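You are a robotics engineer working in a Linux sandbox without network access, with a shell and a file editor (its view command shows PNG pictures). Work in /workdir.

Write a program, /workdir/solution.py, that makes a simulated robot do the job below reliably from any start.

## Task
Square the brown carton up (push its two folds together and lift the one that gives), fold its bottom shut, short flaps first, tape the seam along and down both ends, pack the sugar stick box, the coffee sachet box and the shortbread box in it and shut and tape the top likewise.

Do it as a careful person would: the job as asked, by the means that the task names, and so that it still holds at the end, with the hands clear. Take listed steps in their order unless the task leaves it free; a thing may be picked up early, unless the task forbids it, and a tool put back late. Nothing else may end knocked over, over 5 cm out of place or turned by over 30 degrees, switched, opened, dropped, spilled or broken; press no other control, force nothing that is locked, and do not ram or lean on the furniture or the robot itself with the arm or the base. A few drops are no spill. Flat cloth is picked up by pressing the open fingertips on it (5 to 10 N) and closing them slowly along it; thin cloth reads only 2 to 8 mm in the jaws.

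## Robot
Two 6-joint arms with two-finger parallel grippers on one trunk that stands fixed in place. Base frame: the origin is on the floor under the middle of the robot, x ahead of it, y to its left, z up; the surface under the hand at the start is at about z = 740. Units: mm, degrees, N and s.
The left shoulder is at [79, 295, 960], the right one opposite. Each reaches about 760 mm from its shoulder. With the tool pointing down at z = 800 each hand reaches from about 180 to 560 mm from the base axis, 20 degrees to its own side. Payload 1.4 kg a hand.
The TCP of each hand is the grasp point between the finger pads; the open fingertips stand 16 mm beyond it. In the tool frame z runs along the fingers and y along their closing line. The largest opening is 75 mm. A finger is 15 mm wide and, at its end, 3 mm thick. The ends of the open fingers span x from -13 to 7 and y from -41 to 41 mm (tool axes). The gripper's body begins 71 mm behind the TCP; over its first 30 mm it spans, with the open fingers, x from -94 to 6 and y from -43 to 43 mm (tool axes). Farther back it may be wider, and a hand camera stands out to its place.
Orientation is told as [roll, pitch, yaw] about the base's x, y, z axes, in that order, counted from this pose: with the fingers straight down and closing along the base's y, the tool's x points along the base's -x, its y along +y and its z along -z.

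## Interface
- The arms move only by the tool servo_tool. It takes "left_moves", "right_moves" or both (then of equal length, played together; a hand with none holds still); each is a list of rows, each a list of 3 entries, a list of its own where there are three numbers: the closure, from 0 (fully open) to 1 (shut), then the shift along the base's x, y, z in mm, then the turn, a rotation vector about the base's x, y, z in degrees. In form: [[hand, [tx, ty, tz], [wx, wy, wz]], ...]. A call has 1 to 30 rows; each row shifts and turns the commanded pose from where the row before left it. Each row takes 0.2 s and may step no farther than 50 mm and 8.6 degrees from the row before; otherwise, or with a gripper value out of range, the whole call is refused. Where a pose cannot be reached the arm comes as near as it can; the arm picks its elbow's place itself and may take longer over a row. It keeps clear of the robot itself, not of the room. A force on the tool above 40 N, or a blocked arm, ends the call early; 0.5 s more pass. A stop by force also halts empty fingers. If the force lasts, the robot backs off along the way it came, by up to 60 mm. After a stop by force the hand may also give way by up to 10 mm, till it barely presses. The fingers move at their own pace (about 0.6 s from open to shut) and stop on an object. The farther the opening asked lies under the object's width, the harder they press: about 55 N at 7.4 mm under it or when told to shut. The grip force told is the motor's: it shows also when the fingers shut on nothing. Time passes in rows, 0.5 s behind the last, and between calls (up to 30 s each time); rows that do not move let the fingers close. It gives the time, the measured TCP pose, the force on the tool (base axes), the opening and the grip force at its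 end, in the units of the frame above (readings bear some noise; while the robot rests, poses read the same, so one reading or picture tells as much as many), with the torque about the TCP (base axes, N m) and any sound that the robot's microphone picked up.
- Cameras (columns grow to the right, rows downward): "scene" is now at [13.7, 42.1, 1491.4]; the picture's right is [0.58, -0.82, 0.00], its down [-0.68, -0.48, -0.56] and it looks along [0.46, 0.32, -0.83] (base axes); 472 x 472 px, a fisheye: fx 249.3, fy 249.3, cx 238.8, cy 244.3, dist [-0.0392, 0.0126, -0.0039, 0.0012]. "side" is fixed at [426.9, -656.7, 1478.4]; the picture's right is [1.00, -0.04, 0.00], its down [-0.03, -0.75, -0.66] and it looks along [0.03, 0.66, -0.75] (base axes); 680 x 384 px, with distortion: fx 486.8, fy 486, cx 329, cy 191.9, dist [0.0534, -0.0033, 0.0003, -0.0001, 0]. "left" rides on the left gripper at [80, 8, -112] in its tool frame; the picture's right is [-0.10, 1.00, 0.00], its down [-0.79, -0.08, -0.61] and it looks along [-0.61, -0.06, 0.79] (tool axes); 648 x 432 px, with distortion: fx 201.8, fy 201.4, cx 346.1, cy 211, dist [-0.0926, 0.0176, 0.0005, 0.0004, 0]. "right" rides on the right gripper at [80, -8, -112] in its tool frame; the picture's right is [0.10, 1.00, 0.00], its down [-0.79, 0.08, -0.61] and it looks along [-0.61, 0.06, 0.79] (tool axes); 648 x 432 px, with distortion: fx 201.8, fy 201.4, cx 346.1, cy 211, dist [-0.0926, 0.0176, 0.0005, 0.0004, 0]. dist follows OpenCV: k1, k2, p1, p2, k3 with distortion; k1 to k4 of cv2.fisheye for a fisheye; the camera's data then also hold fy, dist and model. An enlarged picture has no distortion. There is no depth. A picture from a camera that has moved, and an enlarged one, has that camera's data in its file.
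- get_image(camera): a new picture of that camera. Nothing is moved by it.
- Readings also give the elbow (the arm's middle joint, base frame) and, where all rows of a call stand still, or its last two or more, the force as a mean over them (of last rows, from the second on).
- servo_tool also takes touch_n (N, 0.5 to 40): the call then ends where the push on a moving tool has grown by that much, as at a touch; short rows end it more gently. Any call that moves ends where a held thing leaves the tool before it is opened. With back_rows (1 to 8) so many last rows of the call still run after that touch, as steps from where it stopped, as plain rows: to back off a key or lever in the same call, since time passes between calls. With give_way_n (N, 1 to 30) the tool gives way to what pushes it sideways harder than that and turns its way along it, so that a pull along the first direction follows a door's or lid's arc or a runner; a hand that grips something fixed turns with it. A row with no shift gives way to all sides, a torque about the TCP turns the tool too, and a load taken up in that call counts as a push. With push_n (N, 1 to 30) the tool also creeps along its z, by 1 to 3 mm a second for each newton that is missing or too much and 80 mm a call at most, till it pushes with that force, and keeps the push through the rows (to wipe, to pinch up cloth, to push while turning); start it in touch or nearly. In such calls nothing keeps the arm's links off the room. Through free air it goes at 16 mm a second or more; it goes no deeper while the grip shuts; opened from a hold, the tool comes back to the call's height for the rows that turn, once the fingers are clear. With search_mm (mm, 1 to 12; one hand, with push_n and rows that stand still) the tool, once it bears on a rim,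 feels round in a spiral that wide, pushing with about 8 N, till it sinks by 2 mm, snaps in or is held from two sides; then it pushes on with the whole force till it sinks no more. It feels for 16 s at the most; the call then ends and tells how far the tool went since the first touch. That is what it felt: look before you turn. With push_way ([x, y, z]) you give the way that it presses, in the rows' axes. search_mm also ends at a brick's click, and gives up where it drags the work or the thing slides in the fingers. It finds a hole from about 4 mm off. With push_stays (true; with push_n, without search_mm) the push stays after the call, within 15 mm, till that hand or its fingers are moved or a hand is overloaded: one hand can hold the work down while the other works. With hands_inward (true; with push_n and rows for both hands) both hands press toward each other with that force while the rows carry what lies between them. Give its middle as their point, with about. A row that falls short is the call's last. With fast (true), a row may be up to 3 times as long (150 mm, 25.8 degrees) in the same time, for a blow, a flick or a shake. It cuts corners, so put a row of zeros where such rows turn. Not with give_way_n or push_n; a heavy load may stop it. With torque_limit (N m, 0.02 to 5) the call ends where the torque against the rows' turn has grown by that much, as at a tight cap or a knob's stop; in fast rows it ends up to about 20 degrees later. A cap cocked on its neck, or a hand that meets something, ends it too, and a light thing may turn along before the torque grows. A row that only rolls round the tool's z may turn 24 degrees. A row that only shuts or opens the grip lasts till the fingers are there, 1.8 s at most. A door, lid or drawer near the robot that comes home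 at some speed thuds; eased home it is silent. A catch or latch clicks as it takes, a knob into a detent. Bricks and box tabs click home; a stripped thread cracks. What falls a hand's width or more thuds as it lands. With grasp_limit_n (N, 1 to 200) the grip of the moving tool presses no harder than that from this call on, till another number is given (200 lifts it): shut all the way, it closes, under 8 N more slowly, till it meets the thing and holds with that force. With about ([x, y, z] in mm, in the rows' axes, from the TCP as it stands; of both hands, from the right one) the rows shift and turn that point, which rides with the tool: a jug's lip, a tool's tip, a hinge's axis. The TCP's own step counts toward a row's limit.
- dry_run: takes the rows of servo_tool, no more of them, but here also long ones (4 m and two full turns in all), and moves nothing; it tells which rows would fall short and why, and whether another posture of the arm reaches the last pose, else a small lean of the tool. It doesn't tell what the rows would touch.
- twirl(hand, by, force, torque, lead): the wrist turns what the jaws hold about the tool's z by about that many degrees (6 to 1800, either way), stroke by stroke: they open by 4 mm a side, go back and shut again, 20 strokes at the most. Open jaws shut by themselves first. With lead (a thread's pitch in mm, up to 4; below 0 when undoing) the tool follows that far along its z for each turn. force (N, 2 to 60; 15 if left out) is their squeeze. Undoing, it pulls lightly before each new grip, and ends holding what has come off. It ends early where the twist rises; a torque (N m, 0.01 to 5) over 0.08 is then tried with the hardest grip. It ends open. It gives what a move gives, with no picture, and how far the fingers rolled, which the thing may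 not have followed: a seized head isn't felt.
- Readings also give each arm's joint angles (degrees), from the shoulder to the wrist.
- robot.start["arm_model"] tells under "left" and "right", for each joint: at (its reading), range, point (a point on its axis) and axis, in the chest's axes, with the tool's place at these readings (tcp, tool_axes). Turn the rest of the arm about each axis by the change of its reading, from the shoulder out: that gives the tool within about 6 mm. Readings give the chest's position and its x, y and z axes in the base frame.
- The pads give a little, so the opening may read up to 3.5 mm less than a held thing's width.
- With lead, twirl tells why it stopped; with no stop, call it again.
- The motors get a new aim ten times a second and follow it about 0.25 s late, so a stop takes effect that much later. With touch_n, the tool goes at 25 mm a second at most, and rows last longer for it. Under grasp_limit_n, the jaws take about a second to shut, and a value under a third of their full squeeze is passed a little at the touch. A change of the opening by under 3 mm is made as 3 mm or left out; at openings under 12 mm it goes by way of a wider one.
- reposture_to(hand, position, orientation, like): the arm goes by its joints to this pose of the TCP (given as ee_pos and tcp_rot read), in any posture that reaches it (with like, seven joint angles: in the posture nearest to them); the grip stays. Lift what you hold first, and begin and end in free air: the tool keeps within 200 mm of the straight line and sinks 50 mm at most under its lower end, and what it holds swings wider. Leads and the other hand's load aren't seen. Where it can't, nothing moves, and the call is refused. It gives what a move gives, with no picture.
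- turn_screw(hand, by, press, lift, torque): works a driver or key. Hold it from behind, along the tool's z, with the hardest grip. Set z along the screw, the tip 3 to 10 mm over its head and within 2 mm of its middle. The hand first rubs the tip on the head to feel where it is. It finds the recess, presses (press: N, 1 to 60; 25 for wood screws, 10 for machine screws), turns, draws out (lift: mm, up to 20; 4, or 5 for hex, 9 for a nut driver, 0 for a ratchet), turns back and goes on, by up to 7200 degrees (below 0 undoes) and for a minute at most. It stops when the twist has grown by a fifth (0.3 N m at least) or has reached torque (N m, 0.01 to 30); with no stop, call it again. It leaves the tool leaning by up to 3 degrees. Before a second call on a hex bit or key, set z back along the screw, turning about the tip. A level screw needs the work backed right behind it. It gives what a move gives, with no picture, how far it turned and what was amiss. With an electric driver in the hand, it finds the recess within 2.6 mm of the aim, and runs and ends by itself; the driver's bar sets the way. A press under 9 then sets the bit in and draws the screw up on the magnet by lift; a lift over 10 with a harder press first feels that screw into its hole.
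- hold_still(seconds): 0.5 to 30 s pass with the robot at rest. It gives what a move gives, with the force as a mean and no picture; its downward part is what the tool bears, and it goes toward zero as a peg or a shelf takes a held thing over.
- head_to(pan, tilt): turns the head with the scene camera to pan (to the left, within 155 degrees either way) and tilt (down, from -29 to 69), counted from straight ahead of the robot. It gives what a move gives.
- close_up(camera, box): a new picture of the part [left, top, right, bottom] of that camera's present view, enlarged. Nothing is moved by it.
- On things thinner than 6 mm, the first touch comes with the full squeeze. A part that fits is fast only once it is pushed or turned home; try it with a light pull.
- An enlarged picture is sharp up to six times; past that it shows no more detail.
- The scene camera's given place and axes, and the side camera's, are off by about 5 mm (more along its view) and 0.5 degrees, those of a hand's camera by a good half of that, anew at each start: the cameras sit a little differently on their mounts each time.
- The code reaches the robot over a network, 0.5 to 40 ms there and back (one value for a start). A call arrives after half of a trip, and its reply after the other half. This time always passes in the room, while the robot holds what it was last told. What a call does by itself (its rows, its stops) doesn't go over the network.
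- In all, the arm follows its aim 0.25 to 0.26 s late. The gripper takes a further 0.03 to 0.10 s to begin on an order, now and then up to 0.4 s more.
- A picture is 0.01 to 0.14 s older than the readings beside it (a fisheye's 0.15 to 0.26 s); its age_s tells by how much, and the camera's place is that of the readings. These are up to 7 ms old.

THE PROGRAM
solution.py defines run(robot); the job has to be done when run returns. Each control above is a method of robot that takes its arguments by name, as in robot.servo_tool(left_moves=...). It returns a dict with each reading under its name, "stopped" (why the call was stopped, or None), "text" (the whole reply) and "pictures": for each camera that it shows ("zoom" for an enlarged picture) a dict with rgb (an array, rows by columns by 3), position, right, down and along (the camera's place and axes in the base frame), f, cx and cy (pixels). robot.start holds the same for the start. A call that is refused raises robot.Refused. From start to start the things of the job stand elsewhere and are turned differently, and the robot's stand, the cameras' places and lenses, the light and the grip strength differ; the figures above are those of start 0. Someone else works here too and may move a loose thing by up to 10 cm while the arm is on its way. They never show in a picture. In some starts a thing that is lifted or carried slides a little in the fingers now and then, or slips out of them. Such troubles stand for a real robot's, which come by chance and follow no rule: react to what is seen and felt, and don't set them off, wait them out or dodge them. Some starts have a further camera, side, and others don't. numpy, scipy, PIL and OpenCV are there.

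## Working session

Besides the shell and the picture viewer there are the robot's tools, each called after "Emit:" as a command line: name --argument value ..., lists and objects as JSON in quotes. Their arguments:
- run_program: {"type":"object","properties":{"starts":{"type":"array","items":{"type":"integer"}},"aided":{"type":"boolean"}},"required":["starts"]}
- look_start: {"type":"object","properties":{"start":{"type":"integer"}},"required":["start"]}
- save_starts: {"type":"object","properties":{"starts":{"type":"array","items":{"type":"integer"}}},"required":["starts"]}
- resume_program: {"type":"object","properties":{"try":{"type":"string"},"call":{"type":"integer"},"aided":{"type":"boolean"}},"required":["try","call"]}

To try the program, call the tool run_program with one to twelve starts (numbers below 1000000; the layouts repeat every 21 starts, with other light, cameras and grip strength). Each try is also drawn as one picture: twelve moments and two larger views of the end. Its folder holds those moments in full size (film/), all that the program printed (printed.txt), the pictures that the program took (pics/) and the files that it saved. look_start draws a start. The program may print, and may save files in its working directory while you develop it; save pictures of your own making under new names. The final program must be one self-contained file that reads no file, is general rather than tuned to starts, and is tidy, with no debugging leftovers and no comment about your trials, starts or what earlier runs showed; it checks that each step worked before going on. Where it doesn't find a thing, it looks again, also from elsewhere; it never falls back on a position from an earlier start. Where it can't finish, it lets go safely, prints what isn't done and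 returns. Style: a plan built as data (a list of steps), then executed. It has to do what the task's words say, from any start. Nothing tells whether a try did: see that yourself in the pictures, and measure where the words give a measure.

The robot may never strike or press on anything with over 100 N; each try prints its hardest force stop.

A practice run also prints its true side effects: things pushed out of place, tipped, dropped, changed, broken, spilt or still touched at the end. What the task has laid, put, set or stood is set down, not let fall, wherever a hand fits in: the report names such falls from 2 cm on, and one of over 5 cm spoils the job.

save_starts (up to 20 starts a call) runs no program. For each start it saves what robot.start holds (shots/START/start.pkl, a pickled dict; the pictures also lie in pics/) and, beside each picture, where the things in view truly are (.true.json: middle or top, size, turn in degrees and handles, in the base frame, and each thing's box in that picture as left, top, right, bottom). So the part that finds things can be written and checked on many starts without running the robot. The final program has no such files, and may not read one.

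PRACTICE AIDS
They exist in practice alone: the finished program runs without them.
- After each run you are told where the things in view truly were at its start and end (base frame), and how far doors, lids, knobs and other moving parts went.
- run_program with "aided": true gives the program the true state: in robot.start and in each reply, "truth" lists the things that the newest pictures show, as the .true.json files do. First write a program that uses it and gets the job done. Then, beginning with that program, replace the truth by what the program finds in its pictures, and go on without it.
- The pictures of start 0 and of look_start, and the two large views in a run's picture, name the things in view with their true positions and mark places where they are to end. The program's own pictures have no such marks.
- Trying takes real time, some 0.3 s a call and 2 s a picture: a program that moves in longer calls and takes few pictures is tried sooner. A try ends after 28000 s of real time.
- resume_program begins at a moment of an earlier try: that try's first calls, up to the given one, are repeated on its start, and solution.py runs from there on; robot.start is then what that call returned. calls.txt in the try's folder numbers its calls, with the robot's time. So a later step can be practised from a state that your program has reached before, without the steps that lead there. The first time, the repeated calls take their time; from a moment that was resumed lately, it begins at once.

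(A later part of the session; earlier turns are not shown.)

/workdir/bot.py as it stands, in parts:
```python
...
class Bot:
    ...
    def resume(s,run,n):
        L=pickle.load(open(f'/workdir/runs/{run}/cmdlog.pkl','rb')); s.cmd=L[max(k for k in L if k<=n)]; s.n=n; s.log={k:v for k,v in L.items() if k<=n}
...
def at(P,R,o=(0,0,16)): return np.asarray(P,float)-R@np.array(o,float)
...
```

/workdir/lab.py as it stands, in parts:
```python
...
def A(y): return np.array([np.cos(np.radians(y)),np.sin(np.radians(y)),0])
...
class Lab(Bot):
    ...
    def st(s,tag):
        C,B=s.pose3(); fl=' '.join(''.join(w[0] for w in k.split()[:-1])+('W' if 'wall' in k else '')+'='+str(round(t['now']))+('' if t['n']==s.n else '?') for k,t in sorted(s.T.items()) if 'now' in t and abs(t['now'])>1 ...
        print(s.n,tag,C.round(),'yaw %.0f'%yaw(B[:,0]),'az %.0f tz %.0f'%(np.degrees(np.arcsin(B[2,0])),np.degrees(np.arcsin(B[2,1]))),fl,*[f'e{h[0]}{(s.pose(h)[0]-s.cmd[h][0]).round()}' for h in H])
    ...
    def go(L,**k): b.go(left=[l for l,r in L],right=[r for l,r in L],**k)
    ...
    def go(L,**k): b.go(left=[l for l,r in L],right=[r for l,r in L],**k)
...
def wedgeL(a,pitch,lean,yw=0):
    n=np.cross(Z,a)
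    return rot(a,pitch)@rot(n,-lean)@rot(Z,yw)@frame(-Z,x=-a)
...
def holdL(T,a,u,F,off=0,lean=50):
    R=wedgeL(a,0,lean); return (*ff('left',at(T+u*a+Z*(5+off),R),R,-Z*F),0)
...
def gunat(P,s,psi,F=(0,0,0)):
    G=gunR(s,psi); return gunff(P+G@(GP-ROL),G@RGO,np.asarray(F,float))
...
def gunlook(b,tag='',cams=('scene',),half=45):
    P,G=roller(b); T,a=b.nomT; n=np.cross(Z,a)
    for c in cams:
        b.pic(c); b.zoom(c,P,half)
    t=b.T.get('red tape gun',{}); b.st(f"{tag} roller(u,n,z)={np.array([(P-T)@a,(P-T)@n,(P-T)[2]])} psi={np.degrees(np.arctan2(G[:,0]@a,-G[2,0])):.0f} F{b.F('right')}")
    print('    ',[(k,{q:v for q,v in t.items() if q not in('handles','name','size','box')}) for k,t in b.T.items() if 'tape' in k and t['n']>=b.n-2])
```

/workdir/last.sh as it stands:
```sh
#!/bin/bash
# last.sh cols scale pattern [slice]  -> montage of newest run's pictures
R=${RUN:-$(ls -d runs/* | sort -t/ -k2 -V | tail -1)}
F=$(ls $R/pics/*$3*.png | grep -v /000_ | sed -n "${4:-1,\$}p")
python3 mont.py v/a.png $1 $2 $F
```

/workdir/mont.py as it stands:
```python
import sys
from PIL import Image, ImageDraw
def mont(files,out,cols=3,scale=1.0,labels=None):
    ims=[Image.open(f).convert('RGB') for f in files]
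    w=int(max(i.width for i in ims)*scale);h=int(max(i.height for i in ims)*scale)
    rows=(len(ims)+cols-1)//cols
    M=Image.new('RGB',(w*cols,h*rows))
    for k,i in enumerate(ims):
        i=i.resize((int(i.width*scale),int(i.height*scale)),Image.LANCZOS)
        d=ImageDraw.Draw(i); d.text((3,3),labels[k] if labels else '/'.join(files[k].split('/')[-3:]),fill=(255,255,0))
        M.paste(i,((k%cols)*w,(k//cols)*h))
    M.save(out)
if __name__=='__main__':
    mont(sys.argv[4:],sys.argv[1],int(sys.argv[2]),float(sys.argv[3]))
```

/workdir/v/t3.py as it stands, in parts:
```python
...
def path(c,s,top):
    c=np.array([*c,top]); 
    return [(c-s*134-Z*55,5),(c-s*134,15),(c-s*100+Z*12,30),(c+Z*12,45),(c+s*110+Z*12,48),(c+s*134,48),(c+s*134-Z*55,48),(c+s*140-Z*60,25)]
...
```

View /workdir/v/a.png

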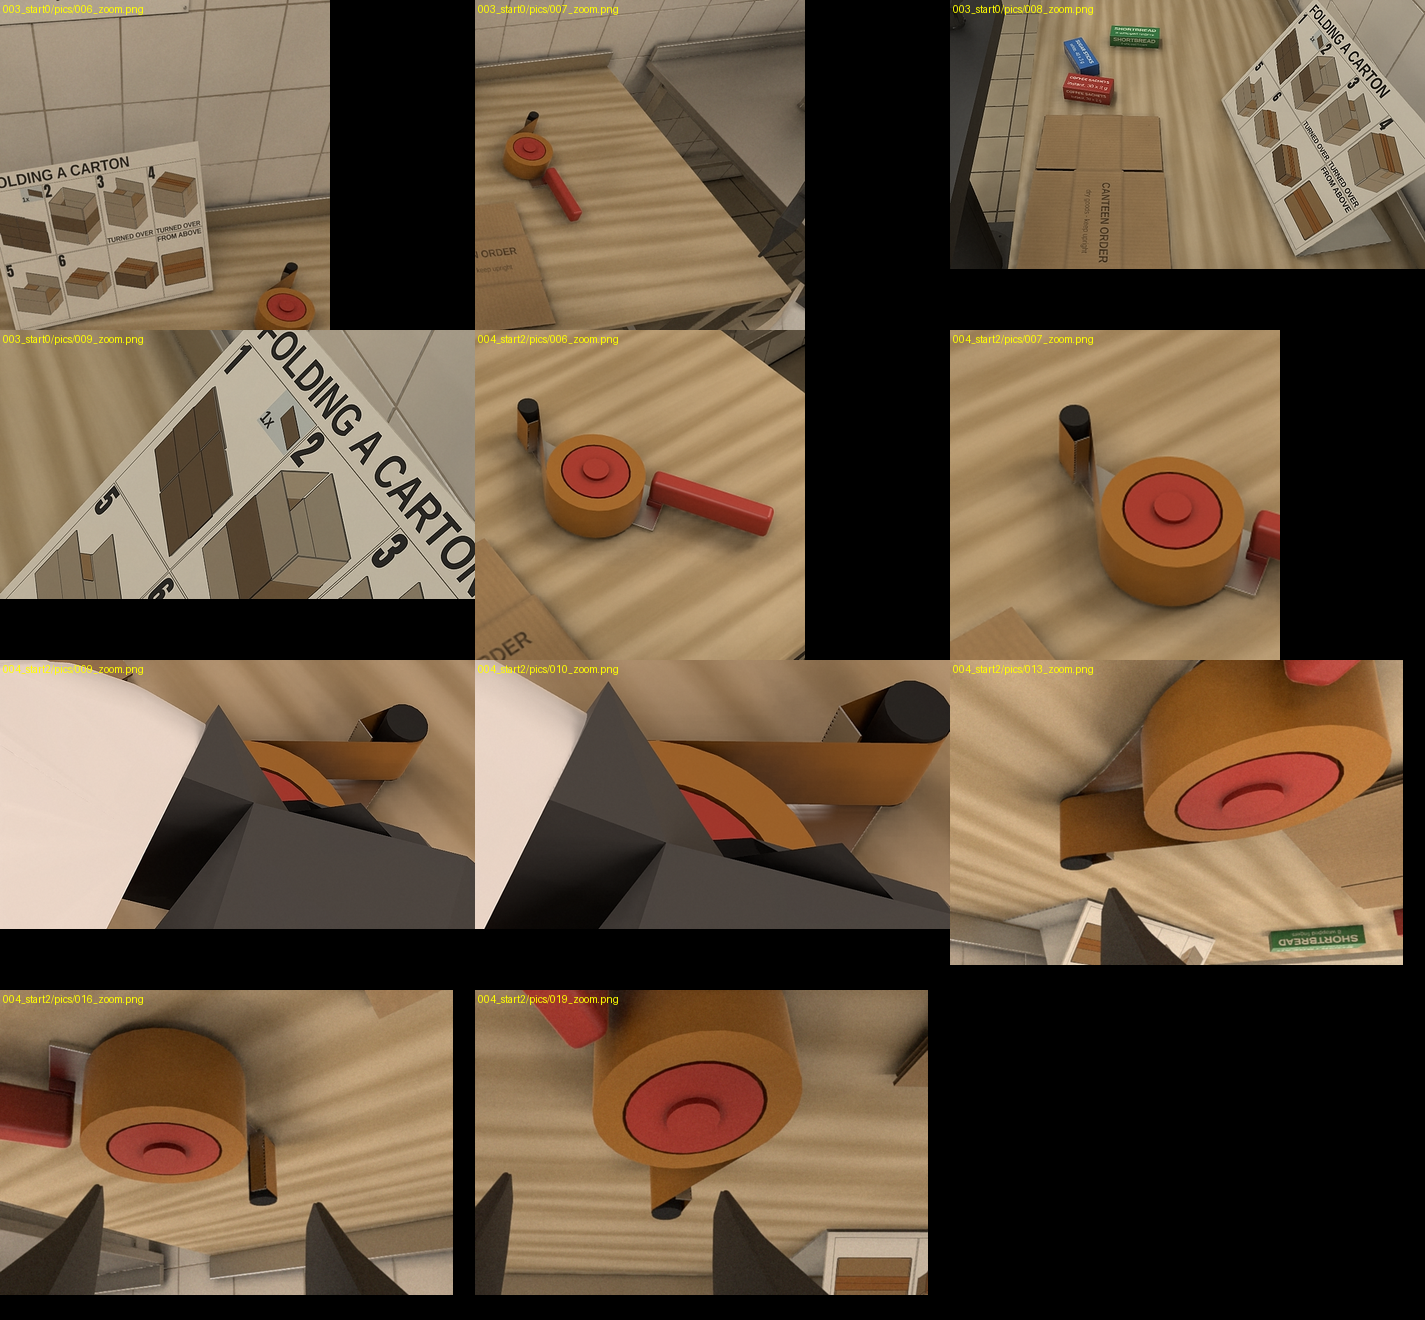

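```bash
cd /workdir
cat > solution.py <<'E'
import sys; sys.path.insert(0,'/workdir')
from lab import *
def run(robot):
    b=Lab(robot); b.resume('063_start1',111)
    a=A(-68); n=np.cross(Z,a); T=np.array([426,-108,931.]); s=-a; b.nomT=T,a
    g=lambda u,z,psi,F=(0,0,0),no=8:gunat(T+u*a+z*Z+no*n,s,psi,F)
    b.st('start')
    b.go(right=[g(190,50,15),g(105,45,30)],step=15); gunlook(b,'over',('side',))
    b.go(right=[g(105,15,30),g(105,12,30,-Z*8)],step=6); gunlook(b,'press',('side',))
    b.go(right=[g(60,12,30,-Z*8)],step=5); gunlook(b,'60',('side',))
    b.go(right=[g(10,12,30,-Z*8)],step=5); gunlook(b,'10',('side',))
    b.go(right=[g(10,20,30),g(10,50,30)],step=5); gunlook(b,'lifted',('side',))
E
python3 dry.py | cut -c1-200 | grep '!!'
```

```text
(no output)
```

Emit:
resume_program --try "063_start1" --call 111 --aided true

```text
start 1: the program ran to its end; ended at 382 s after 15 calls; force stops 0; side effects: order carton front bottom is still touched; order gun is still touched; picture: runs/064_start1/film.png
truly, at the start (base frame, mm): brown carton middle [471.0, -60.0, 742.0], turned -88.0 degrees; sugar stick box middle [330.0, 179.0, 758.0], turned 31.0 degrees; brown carton inside top [427.0, -62.0, 828.0], turned -88.0 degrees; coffee sachet box middle [462.0, 197.0, 760.0], turned -97.0 degrees; shortbread box middle [582.0, 190.0, 757.0], turned 12.0 degrees; brown carton left bottom flap middle [380.0, -29.0, 749.0], turned to 0.0 degrees (shut 90.0, open 0.0); brown carton front bottom flap middle [377.0, -64.0, 742.0], turned to 0.0 degrees (shut 90.0, open 0.0); brown carton back bottom flap middle [384.0, -234.0, 752.0], turned to 0.0 degrees (shut 90.0, open 0.0); brown carton left wall middle [470.0, -25.0, 749.0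], turned to 2.0 degrees (shut 90.0, open 0.0); brown carton right bottom flap middle [390.0, -269.0, 745.0], turned to -0.0 degrees (shut 90.0, open 0.0); brown carton back wall middle [478.0, -230.0, 752.0], turned to 178.0 degrees (shut 90.0, open 0.0); brown carton left top flap middle [559.0, -21.0, 749.0], turned to 0.0 degrees (shut 90.0, open 0.0); brown carton right wall middle [480.0, -265.0, 745.0], turned to 2.0 degrees (shut 90.0, open 0.0); brown carton front top flap middle [565.0, -56.0, 742.0], turned to 0.0 degrees (shut 90.0, open 0.0); brown carton back top flap middle [572.0, -226.0, 752.0], turned to 0.0 degrees (shut 90.0, open 0.0); brown carton right top flap middle [570.0, -261.0, 745.0], turned to -0.0 degrees (shut 90.0, open 0.0)
truly, at the end (base frame, mm): brown carton middle [348.0, -138.0, 876.0], turned -68.0 degrees; sugar stick box middle [330.0, 179.0, 758.0], turned 31.0 degrees; brown carton inside top [428.0, -105.0, 921.0], turned -68.0 degrees; coffee sachet box middle [462.0, 198.0, 760.0], turned -96.0 degrees; shortbread box middle [582.0, 190.0, 757.0], turned 12.0 degrees; brown carton left bottom flap middle [398.0, -34.0, 921.0], turned to 92.7 degrees (shut 90.0, open 0.0); red tape gun middle [431.0, -87.0, 1123.0], turned -62.0 degrees; brown carton left wall middle [383.0, 6.0, 876.0], turned to 88.7 degrees (shut 90.0, open 0.0); brown carton front bottom flap middle [387.0, -121.0, 927.0], turned to 90.4 degrees (shut 90.0, open 0.0); brown carton back bottom flap middle [470.0, -92.0, 927.0], turned to 90.2 degrees (shut 90.0, open 0.0); brown carton back wall middle [510.0, -75.0, 876.0], turned to 91.3 degrees (shut 90.0, open 0.0); brown carton left top flap middle [383.0, 6.0, 786.0], turned to -0.0 degrees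 (shut 90.0, open 0.0); brown carton right bottom flap middle [459.0, -179.0, 922.0], turned to 91.0 degrees (shut 90.0, open 0.0); brown carton front top flap middle [350.0, -137.0, 783.0], turned to 3.4 degrees (shut 90.0, open 0.0); brown carton right wall middle [475.0, -219.0, 876.0], turned to 88.7 degrees (shut 90.0, open 0.0); brown carton right top flap middle [475.0, -219.0, 787.0], turned to 0.0 degrees (shut 90.0, open 0.0)
truly, parts that move: brown carton left bottom flap turns from 90 (shut) to 0 (open) degrees: 0 at the start, 0 to 92.7 on the way, 92.7 at the end; brown carton front bottom flap turns from 90 (shut) to 0 (open) degrees: 0 at the start, 0 to 90.4 on the way, 90.4 at the end; brown carton back bottom flap turns from 90 (shut) to 0 (open) degrees: 0 at the start, 0 to 90.3 on the way, 90.2 at the end; brown carton left wall turns from 90 (shut) to 0 (open) degrees: 2 at the start, 2 to 88.7 on the way, 88.7 at the end; brown carton right bottom flap turns from 90 (shut) to 0 (open) degrees: -0 at the start, -0 to 91 on the way, 91 at the end; brown carton back wall turns from 90 (shut) to 0 (open) degrees: 178 at the start, 91.3 to 178 on the way, 91.3 at the end; brown carton left top flap turns from 90 (shut) to 0 (open) degrees: 0 at the start, 0 to 0 on the way, -0 at the end; brown carton right wall turns from 90 (shut) to 0 (open) degrees: 2 at the start, 2 to 88.7 on the way, 88.7 at the end
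111 start [ 426. -108.  876.] yaw -68 az 0 tz -90 bb=85? fb=90? ft=5? lb=93? lW=89? rb=91? el[ 42. -39.  68.] er[-11.  -0. -40.]
114 over roller(u,n,z)=[105.2  -1.1  37.1] psi=30 F[ 1.2 -2.1 -4.7] [ 426. -108.  876.] yaw -68 az 0 tz -90 bb=85 fb=90 ft=5 lb=93 lW=89 rb=91 el[ 42. -39.  68.] er[ -6.  -1. -39.]
     [('red tape gun', {'centre': [463.0, -177.0, 1117.0], 'yaw': -63.0, 'tilt': 90, 'foot_top_z': [954.0, 1280.0], 'n': 114})]
117 press roller(u,n,z)=[104.8   2.4   3.8] psi=30 F[0.8 2.1 4.7] [ 429. -106.  876.] yaw -68 az 0 tz -90 bb=90 fb=90 ft=3 lb=93 lW=89 rb=91 el[ 38. -40.  67.] er[ 3. -3. 22.]
     [('red tape gun', {'centre': [465.0, -176.0, 1086.0], 'yaw': -62.0, 'tilt': 91, 'foot_top_z': [923.0, 1250.0], 'n': 117})]
120 60 roller(u,n,z)=[67.8  1.4  4.1] psi=31 F[-0.3 -2.5  1.6] [ 429. -106.  876.] yaw -68 az 0 tz -90 bb=90 fb=90 ft=3 lb=93 lW=89 rb=91 el[ 38. -40.  67.] er[ 3. -6. 18.]
     [('red tape gun', {'centre': [450.0, -140.0, 1085.0], 'yaw': -64.0, 'tilt': 91, 'foot_top_z': [923.0, 1247.0], 'n': 120})]
123 10 roller(u,n,z)=[20.3  3.3  4.8] psi=32 F[-0.3 -3.1  1. ] [ 429. -106.  876.] yaw -68 az 0 tz -90 bb=90 fb=90 ft=3 lb=93 lW=89 rb=91 el[ 37. -40.  67.] er[ 4. -6. 15.]
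     [('red tape gun', {'centre': [434.0, -94.0, 1085.0], 'yaw': -64.0, 'tilt': 91, 'foot_top_z': [923.0, 1246.0], 'n': 123})]
126 lifted roller(u,n,z)=[12.9  3.9 44.1] psi=31 F[-1.4 -1.8 -7.1] [ 429. -106.  876.] yaw -68 az 0 tz -90 bb=90 fb=90 ft=3 lb=93 lW=89 rb=91 el[ 37. -40.  67.] er[ -3.   1. -32.]
     [('red tape gun', {'centre': [431.0, -87.0, 1123.0], 'yaw': -62.0, 'tilt': 91, 'foot_top_z': [961.0, 1285.0], 'n': 126})]
```

```bash
cd /workdir && ./last.sh 3 0.7 zoom
```

```text
(no output)
```

View /workdir/v/a.png

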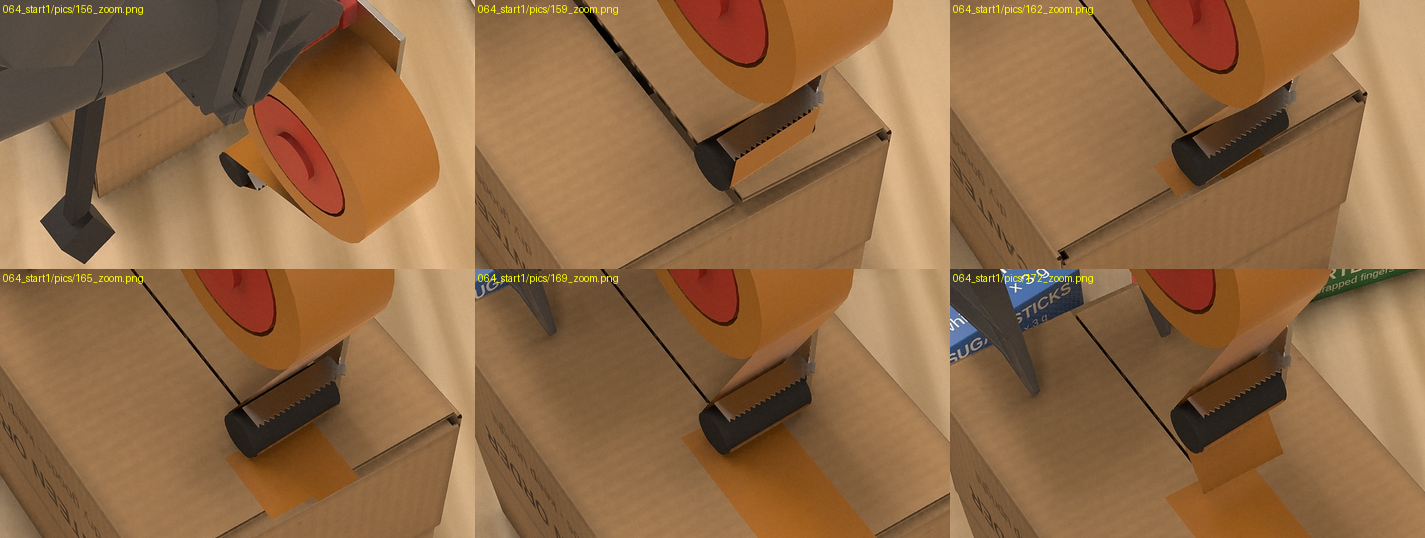

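```bash
cd /workdir
cat > solution.py <<'E'
import sys; sys.path.insert(0,'/workdir')
from lab import *
def run(robot):
    b=Lab(robot); b.resume('063_start1',111)
    a=A(-68); n=np.cross(Z,a); T=np.array([426,-108,931.]); s=-a; b.nomT=T,a
    g=lambda u,z,psi,F=(0,0,0),no=8:gunat(T+u*a+z*Z+no*n,s,psi,F)
    p,R,_=holdL(T,a,-75,20,0,52); b.go(left=(p,rot(a,-7)@R,0)); b.st('held')
    b.go(right=g(145,-45,5),step=15)
    for F in (3,5,8):
        b.go(right=g(123,-45,5,s*F),step=6); gunlook(b,F,('side',),35)
    b.go(right=g(123,-10,5,s*8),step=5); gunlook(b,'up',('side',),35)
    b.go(right=[g(123,15,5,s*5),g(120,22,10,s*2)],step=5); gunlook(b,'edge',('side',),35)
    b.go(right=[g(108,15,25),g(100,5,30,-Z*5),g(60,5,30,-Z*5)],step=5); gunlook(b,'top',('side',),45)
E
python3 dry.py | cut -c1-200 | grep '!!'
```

```text
(no output)
```

Emit:
resume_program --try "063_start1" --call 111 --aided true

```text
start 1: the program ran to its end; ended at 385 s after 21 calls; force stops 0; side effects: order carton back bottom is still touched; order carton front bottom is still touched; order gun is still touched; picture: runs/065_start1/film.png
truly, at the start (base frame, mm): brown carton middle [471.0, -60.0, 742.0], turned -88.0 degrees; sugar stick box middle [330.0, 179.0, 758.0], turned 31.0 degrees; brown carton inside top [427.0, -62.0, 828.0], turned -88.0 degrees; coffee sachet box middle [462.0, 197.0, 760.0], turned -97.0 degrees; shortbread box middle [582.0, 190.0, 757.0], turned 12.0 degrees; brown carton left bottom flap middle [380.0, -29.0, 749.0], turned to 0.0 degrees (shut 90.0, open 0.0); brown carton front bottom flap middle [377.0, -64.0, 742.0], turned to 0.0 degrees (shut 90.0, open 0.0); brown carton back bottom flap middle [384.0, -234.0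, 752.0], turned to 0.0 degrees (shut 90.0, open 0.0); brown carton left wall middle [470.0, -25.0, 749.0], turned to 2.0 degrees (shut 90.0, open 0.0); brown carton right bottom flap middle [390.0, -269.0, 745.0], turned to -0.0 degrees (shut 90.0, open 0.0); brown carton back wall middle [478.0, -230.0, 752.0], turned to 178.0 degrees (shut 90.0, open 0.0); brown carton left top flap middle [559.0, -21.0, 749.0], turned to 0.0 degrees (shut 90.0, open 0.0); brown carton right wall middle [480.0, -265.0, 745.0], turned to 2.0 degrees (shut 90.0, open 0.0); brown carton front top flap middle [565.0, -56.0, 742.0], turned to 0.0 degrees (shut 90.0, open 0.0); brown carton back top flap middle [572.0, -226.0, 752.0], turned to 0.0 degrees (shut 90.0, open 0.0); brown carton right top flap middle [570.0, -261.0, 745.0], turned to -0.0 degrees (shut 90.0, open 0.0)
truly, at the end (base frame, mm): brown carton middle [331.0, -107.0, 876.0], turned -64.0 degrees; sugar stick box middle [330.0, 179.0, 758.0], turned 31.0 degrees; brown carton inside top [409.0, -68.0, 921.0], turned -64.0 degrees; coffee sachet box middle [462.0, 198.0, 760.0], turned -96.0 degrees; shortbread box middle [582.0, 190.0, 757.0], turned 12.0 degrees; brown carton back bottom flap middle [450.0, -44.0, 946.0], turned to 64.7 degrees (shut 90.0, open 0.0); brown carton front bottom flap middle [368.0, -88.0, 939.0], turned to 74.1 degrees (shut 90.0, open 0.0); brown carton left bottom flap middle [374.0, 4.0, 921.0], turned to 92.7 degrees (shut 90.0, open 0.0); red tape gun middle [459.0, -141.0, 1077.0], turned -63.0 degrees; brown carton right bottom flap middle [442.0, -137.0, 924.0], turned to 89.2 degrees (shut 90.0, open 0.0); brown carton back wall middle [485.0, -26.0, 876.0], turned to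 88.8 degrees (shut 90.0, open 0.0); brown carton left wall middle [354.0, 43.0, 876.0], turned to 91.2 degrees (shut 90.0, open 0.0); brown carton right wall middle [463.0, -176.0, 876.0], turned to 91.2 degrees (shut 90.0, open 0.0); brown carton back top flap middle [485.0, -26.0, 783.0], turned to 0.7 degrees (shut 90.0, open 0.0); brown carton left top flap middle [354.0, 43.0, 787.0], turned to -0.0 degrees (shut 90.0, open 0.0); brown carton front top flap middle [332.0, -106.0, 783.0], turned to 1.7 degrees (shut 90.0, open 0.0)
truly, parts that move: brown carton left bottom flap turns from 90 (shut) to 0 (open) degrees: 0 at the start, 0 to 92.7 on the way, 92.7 at the end; brown carton front bottom flap turns from 90 (shut) to 0 (open) degrees: 0 at the start, 0 to 90.3 on the way, 74.1 at the end; brown carton back bottom flap turns from 90 (shut) to 0 (open) degrees: 0 at the start, 0 to 85 on the way, 64.7 at the end; brown carton left wall turns from 90 (shut) to 0 (open) degrees: 2 at the start, 2 to 92.1 on the way, 91.2 at the end; brown carton right bottom flap turns from 90 (shut) to 0 (open) degrees: -0 at the start, -0 to 90.8 on the way, 89.2 at the end; brown carton back wall turns from 90 (shut) to 0 (open) degrees: 178 at the start, 87.9 to 178 on the way, 88.8 at the end; brown carton left top flap turns from 90 (shut) to 0 (open) degrees: 0 at the start, 0 to 0 on the way, -0 at the end; brown carton right wall turns from 90 (shut) to 0 (open) degrees: 2 at the start, 2 to 92.1 on the way, 91.2 at the end
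!!  stopped in row 2 (left hand): the arm was blocked (hand on something outside); the commanded pose is now the measured one []
112 held [ 429. -108.  876.] yaw -67 az 0 tz -90 bb=64 fb=72 ft=3 lb=93 lW=88 rb=89 el[0. 0. 0.] er[0. 0. 0.]
116 3 roller(u,n,z)=[126.6  31.  -25.7] psi=6 F[ 3.7 -3.3 -3.4] [ 429. -107.  876.] yaw -67 az 0 tz -90 bb=64 fb=72 ft=3 lb=93 lW=88 rb=89 el[ 0.  0. -0.] er[ 13. -15.  -8.]
     [('red tape gun', {'centre': [511.0, -252.0, 1052.0], 'yaw': -31.0, 'tilt': 96, 'foot_top_z': [889.0, 1216.0], 'n': 116})]
119 5 roller(u,n,z)=[114.1  31.  -24.9] psi=4 F[ 3.4 -2.3 -5.4] [426. -99. 876.] yaw -67 az 0 tz -90 bb=66 fb=72 ft=2 lb=93 lW=92 rb=89 el[-1.  1. -1.] er[ 15. -20.  -4.]
     [('red tape gun', {'centre': [508.0, -245.0, 1052.0], 'yaw': -25.0, 'tilt': 96, 'foot_top_z': [889.0, 1215.0], 'n': 119})]
122 8 roller(u,n,z)=[ 80.   28.1 -25.3] psi=-0 F[ 3.5 -2.  -3.4] [410. -69. 876.] yaw -64 az 0 tz -90 bb=65 fb=74 ft=2 lb=93 lW=90 rb=89 el[-1.  2. -2.] er[ 17. -19.  -1.]
     [('red tape gun', {'centre': [500.0, -223.0, 1048.0], 'yaw': -2.0, 'tilt': 96, 'foot_top_z': [889.0, 1207.0], 'n': 122})]
125 up roller(u,n,z)=[66.6 25.7  7.8] psi=-2 F[-1.4 -0.7 -7.1] [408. -66. 876.] yaw -64 az 0 tz -90 bb=65 fb=74 ft=2 lb=93 lW=91 rb=89 el[-2.  2. -2.] er[ 15. -11.  -5.]
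     [('red tape gun', {'centre': [496.0, -214.0, 1080.0], 'yaw': 13.0, 'tilt': 96, 'foot_top_z': [922.0, 1237.0], 'n': 125})]
128 edge roller(u,n,z)=[113.8  29.4  35.6] psi=10 F[ 6.7 -1.  -1.7] [408. -66. 876.] yaw -64 az 0 tz -90 bb=65 fb=74 ft=2 lb=93 lW=91 rb=89 el[-1.  2. -2.] er[ 11.  -2. -18.]
     [('red tape gun', {'centre': [503.0, -228.0, 1115.0], 'yaw': -41.0, 'tilt': 95, 'foot_top_z': [950.0, 1281.0], 'n': 128})]
132 top roller(u,n,z)=[80.7  6.4 -0.4] psi=34 F[-1.3 -4.1 -6. ] [408. -66. 876.] yaw -64 az 0 tz -90 bb=65 fb=74 ft=2 lb=93 lW=91 rb=89 el[-1.  2. -2.] er[ 7. -7. -4.]
     [('red tape gun', {'centre': [459.0, -141.0, 1077.0], 'yaw': -63.0, 'tilt': 88, 'foot_top_z': [916.0, 1237.0], 'n': 132})]
```

```bash
cd /workdir && python3 mont.py v/a.png 3 0.7 $(ls -d runs/* | tail -1)/pics/*zoom.png
```

```text
(no output)
```

View /workdir/v/a.png

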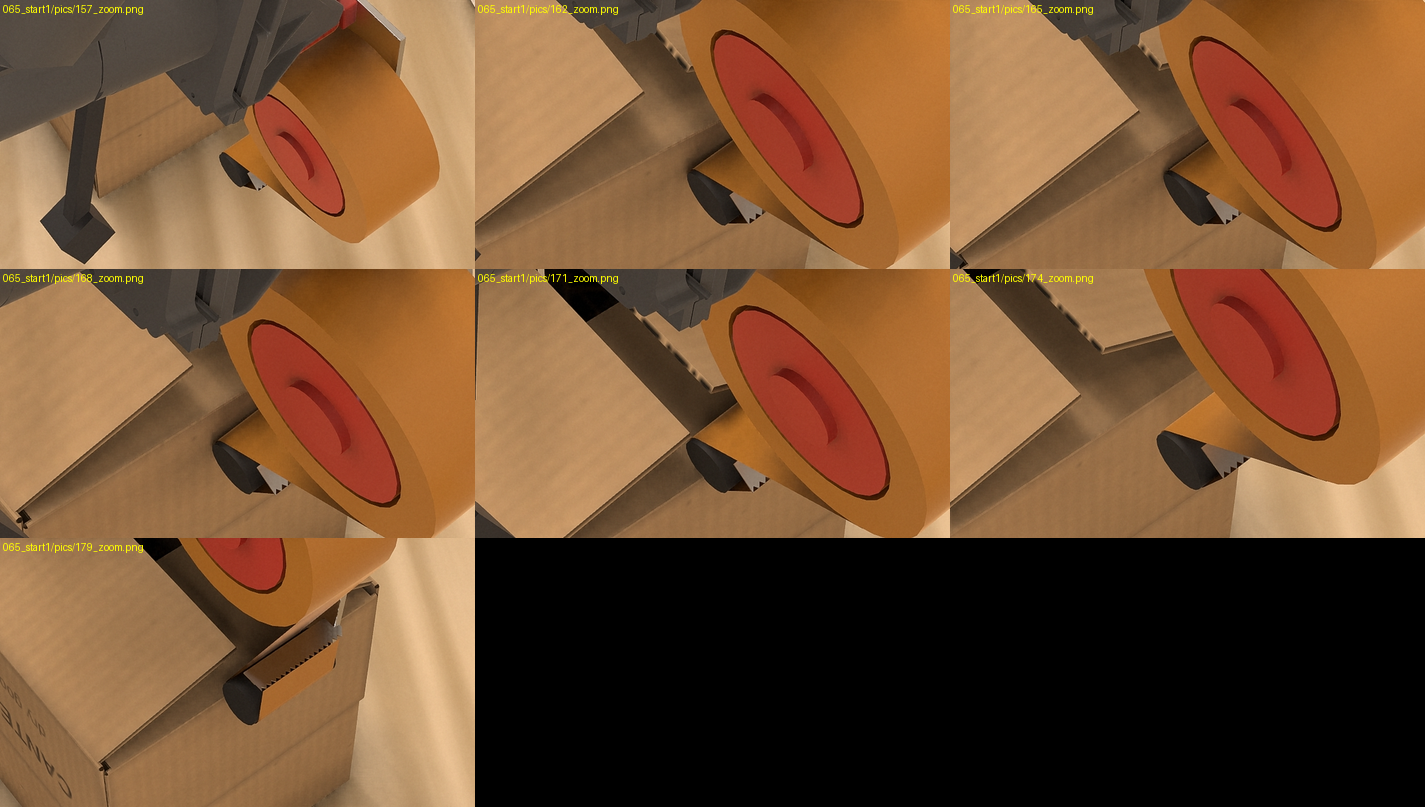

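```bash
cd /workdir
cat > solution.py <<'E'
import sys; sys.path.insert(0,'/workdir')
from lab import *
def run(robot):
    b=Lab(robot); b.resume('063_start1',111)
    a=A(-68); n=np.cross(Z,a); T=np.array([426,-108,931.]); s=-a; b.nomT=T,a
    g=lambda u,z,psi,F=(0,0,0),no=8:gunat(T+u*a+z*Z+no*n,s,psi,F)
    def L(F):
        R=rot(a,-5)@wedgeL(a,0,52); return (*ff('left',at(T-75*a+Z*5,R),R,-Z*14+a*F),0)
    b.go(left=L(0),turn=2); b.st('held')
    b.go(right=g(145,-45,5),step=15)
    for F in (3,5,8):
        b.go(left=L(F*.7),right=g(123,-45,5,s*F),step=6); gunlook(b,F,('side',),35)
    b.go(right=g(123,-10,5,s*8),step=5); gunlook(b,'up',('side',),35)
    b.go(left=L(0),right=[g(123,10,5,s*3),g(120,22,10,s*1)],step=5); gunlook(b,'edge',('side',),35)
    b.go(right=[g(108,15,25),g(100,5,30,-Z*5),g(60,5,30,-Z*5)],step=5); gunlook(b,'top',('side',),45)
E
python3 dry.py | cut -c1-200 | grep '!!'
```

```text
(no output)
```

Emit:
resume_program --try "063_start1" --call 111 --aided true

```text
start 1: the program ran to its end; ended at 386 s after 21 calls; force stops 0; side effects: order carton back bottom is still touched; order carton front bottom is still touched; order gun is still touched; picture: runs/066_start1/film.png
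truly, at the start (base frame, mm): brown carton middle [471.0, -60.0, 742.0], turned -88.0 degrees; sugar stick box middle [330.0, 179.0, 758.0], turned 31.0 degrees; brown carton inside top [427.0, -62.0, 828.0], turned -88.0 degrees; coffee sachet box middle [462.0, 197.0, 760.0], turned -97.0 degrees; shortbread box middle [582.0, 190.0, 757.0], turned 12.0 degrees; brown carton left bottom flap middle [380.0, -29.0, 749.0], turned to 0.0 degrees (shut 90.0, open 0.0); brown carton front bottom flap middle [377.0, -64.0, 742.0], turned to 0.0 degrees (shut 90.0, open 0.0); brown carton back bottom flap middle [384.0, -234.0, 752.0], turned to 0.0 degrees (shut 90.0, open 0.0); brown carton left wall middle [470.0, -25.0, 749.0], turned to 2.0 degrees (shut 90.0, open 0.0); brown carton right bottom flap middle [390.0, -269.0, 745.0], turned to -0.0 degrees (shut 90.0, open 0.0); brown carton back wall middle [478.0, -230.0, 752.0], turned to 178.0 degrees (shut 90.0, open 0.0); brown carton left top flap middle [559.0, -21.0, 749.0], turned to 0.0 degrees (shut 90.0, open 0.0); brown carton right wall middle [480.0, -265.0, 745.0], turned to 2.0 degrees (shut 90.0, open 0.0); brown carton front top flap middle [565.0, -56.0, 742.0], turned to 0.0 degrees (shut 90.0, open 0.0); brown carton back top flap middle [572.0, -226.0, 752.0], turned to 0.0 degrees (shut 90.0, open 0.0); brown carton right top flap middle [570.0, -261.0, 745.0], turned to -0.0 degrees (shut 90.0, open 0.0)
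truly, at the end (base frame, mm): brown carton middle [329.0, -92.0, 876.0], turned -67.0 degrees; sugar stick box middle [330.0, 179.0, 758.0], turned 31.0 degrees; brown carton inside top [409.0, -59.0, 921.0], turned -67.0 degrees; coffee sachet box middle [462.0, 198.0, 760.0], turned -96.0 degrees; shortbread box middle [582.0, 190.0, 757.0], turned 12.0 degrees; brown carton front bottom flap middle [369.0, -75.0, 928.0], turned to 88.2 degrees (shut 90.0, open 0.0); brown carton back bottom flap middle [449.0, -40.0, 927.0], turned to 90.3 degrees (shut 90.0, open 0.0); brown carton left bottom flap middle [379.0, 15.0, 921.0], turned to 92.7 degrees (shut 90.0, open 0.0); red tape gun middle [442.0, -154.0, 1049.0], turned -74.0 degrees; brown carton right bottom flap middle [439.0, -130.0, 923.0], turned to 90.0 degrees (shut 90.0, open 0.0); brown carton back wall middle [489.0, -23.0, 876.0], turned to 89.3 degrees (shut 90.0, open 0.0); brown carton left wall middle [362.0, 55.0, 876.0], turned to 90.7 degrees (shut 90.0, open 0.0); brown carton right wall middle [456.0, -170.0, 876.0], turned to 90.7 degrees (shut 90.0, open 0.0); brown carton left top flap middle [362.0, 55.0, 786.0], turned to -0.0 degrees (shut 90.0, open 0.0); brown carton front top flap middle [330.0, -92.0, 783.0], turned to 1.6 degrees (shut 90.0, open 0.0); brown carton right top flap middle [456.0, -170.0, 787.0], turned to 0.0 degrees (shut 90.0, open 0.0)
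truly, parts that move: brown carton left bottom flap turns from 90 (shut) to 0 (open) degrees: 0 at the start, 0 to 92.7 on the way, 92.7 at the end; brown carton front bottom flap turns from 90 (shut) to 0 (open) degrees: 0 at the start, 0 to 90.3 on the way, 88.2 at the end; brown carton back bottom flap turns from 90 (shut) to 0 (open) degrees: 0 at the start, 0 to 90.3 on the way, 90.3 at the end; brown carton left wall turns from 90 (shut) to 0 (open) degrees: 2 at the start, 2 to 90.7 on the way, 90.7 at the end; brown carton right bottom flap turns from 90 (shut) to 0 (open) degrees: -0 at the start, -0 to 90.8 on the way, 90 at the end; brown carton back wall turns from 90 (shut) to 0 (open) degrees: 178 at the start, 89.3 to 178 on the way, 89.3 at the end; brown carton left top flap turns from 90 (shut) to 0 (open) degrees: 0 at the start, 0 to 0 on the way, -0 at the end; brown carton right wall turns from 90 (shut) to 0 (open) degrees: 2 at the start, 2 to 90.7 on the way, 90.7 at the end
112 held [ 427. -107.  876.] yaw -68 az 0 tz -90 bb=90 fb=90 ft=4 lb=93 lW=89 rb=90 el[ 41. -38.  66.] er[-11.  -1. -40.]
116 3 roller(u,n,z)=[123.2   1.  -53.6] psi=4 F[ 2.3 -3.5 -5.5] [ 429. -106.  876.] yaw -68 az 0 tz -90 bb=90 fb=89 ft=3 lb=93 lW=89 rb=90 el[ 38. -34.  63.] er[ -0. -22. -36.]
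     [('red tape gun', {'centre': [494.0, -261.0, 1024.0], 'yaw': -57.0, 'tilt': 91, 'foot_top_z': [863.0, 1185.0], 'n': 116})]
119 5 roller(u,n,z)=[108.3   1.6 -53.2] psi=2 F[ 2.7 -2.5 -3.4] [425. -92. 876.] yaw -67 az 0 tz -90 bb=90 fb=88 ft=2 lb=93 lW=89 rb=90 el[ 35. -33.  60.] er[  3. -26. -33.]
     [('red tape gun', {'centre': [491.0, -252.0, 1022.0], 'yaw': -50.0, 'tilt': 92, 'foot_top_z': [863.0, 1182.0], 'n': 119})]
122 8 roller(u,n,z)=[ 71.5  -2.  -51.8] psi=-3 F[ 3.  -3.2 -4.1] [409. -58. 876.] yaw -67 az 0 tz -90 bb=90 fb=88 ft=2 lb=93 lW=91 rb=90 el[ 32. -28.  56.] er[  4. -24. -29.]
     [('red tape gun', {'centre': [482.0, -229.0, 1019.0], 'yaw': 6.0, 'tilt': 91, 'foot_top_z': [864.0, 1173.0], 'n': 122})]
125 up roller(u,n,z)=[ 71.2  -6.4 -23.9] psi=-3 F[ 0.2 -4.2 -6.3] [409. -58. 876.] yaw -67 az 0 tz -90 bb=90 fb=88 ft=2 lb=93 lW=91 rb=90 el[ 32. -29.  56.] er[  4. -24. -37.]
     [('red tape gun', {'centre': [480.0, -229.0, 1046.0], 'yaw': -17.0, 'tilt': 90, 'foot_top_z': [892.0, 1200.0], 'n': 125})]
128 edge roller(u,n,z)=[105.1  -1.9   8.5] psi=8 F[-0.7 -1.2 -6.6] [409. -58. 876.] yaw -67 az 0 tz -90 bb=90 fb=88 ft=2 lb=93 lW=91 rb=90 el[ 40. -39.  67.] er[ -7.  -1. -46.]
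     [('red tape gun', {'centre': [484.0, -233.0, 1087.0], 'yaw': -61.0, 'tilt': 91, 'foot_top_z': [925.0, 1250.0], 'n': 128})]
132 top roller(u,n,z)=[ 78.  -27.1 -28. ] psi=32 F[ 3.6  2.2 -0.2] [409. -58. 876.] yaw -67 az 0 tz -90 bb=90 fb=88 ft=2 lb=93 lW=91 rb=90 el[ 40. -39.  67.] er[ -5. -17. -30.]
     [('red tape gun', {'centre': [442.0, -154.0, 1049.0], 'yaw': -74.0, 'tilt': 85, 'foot_top_z': [885.0, 1212.0], 'n': 132})]
```

```bash
cd /workdir && python3 mont.py v/a.png 3 0.7 $(ls $(ls -d runs/* | tail -1)/pics/*zoom.png | tail -6)
```

```text
(no output)
```

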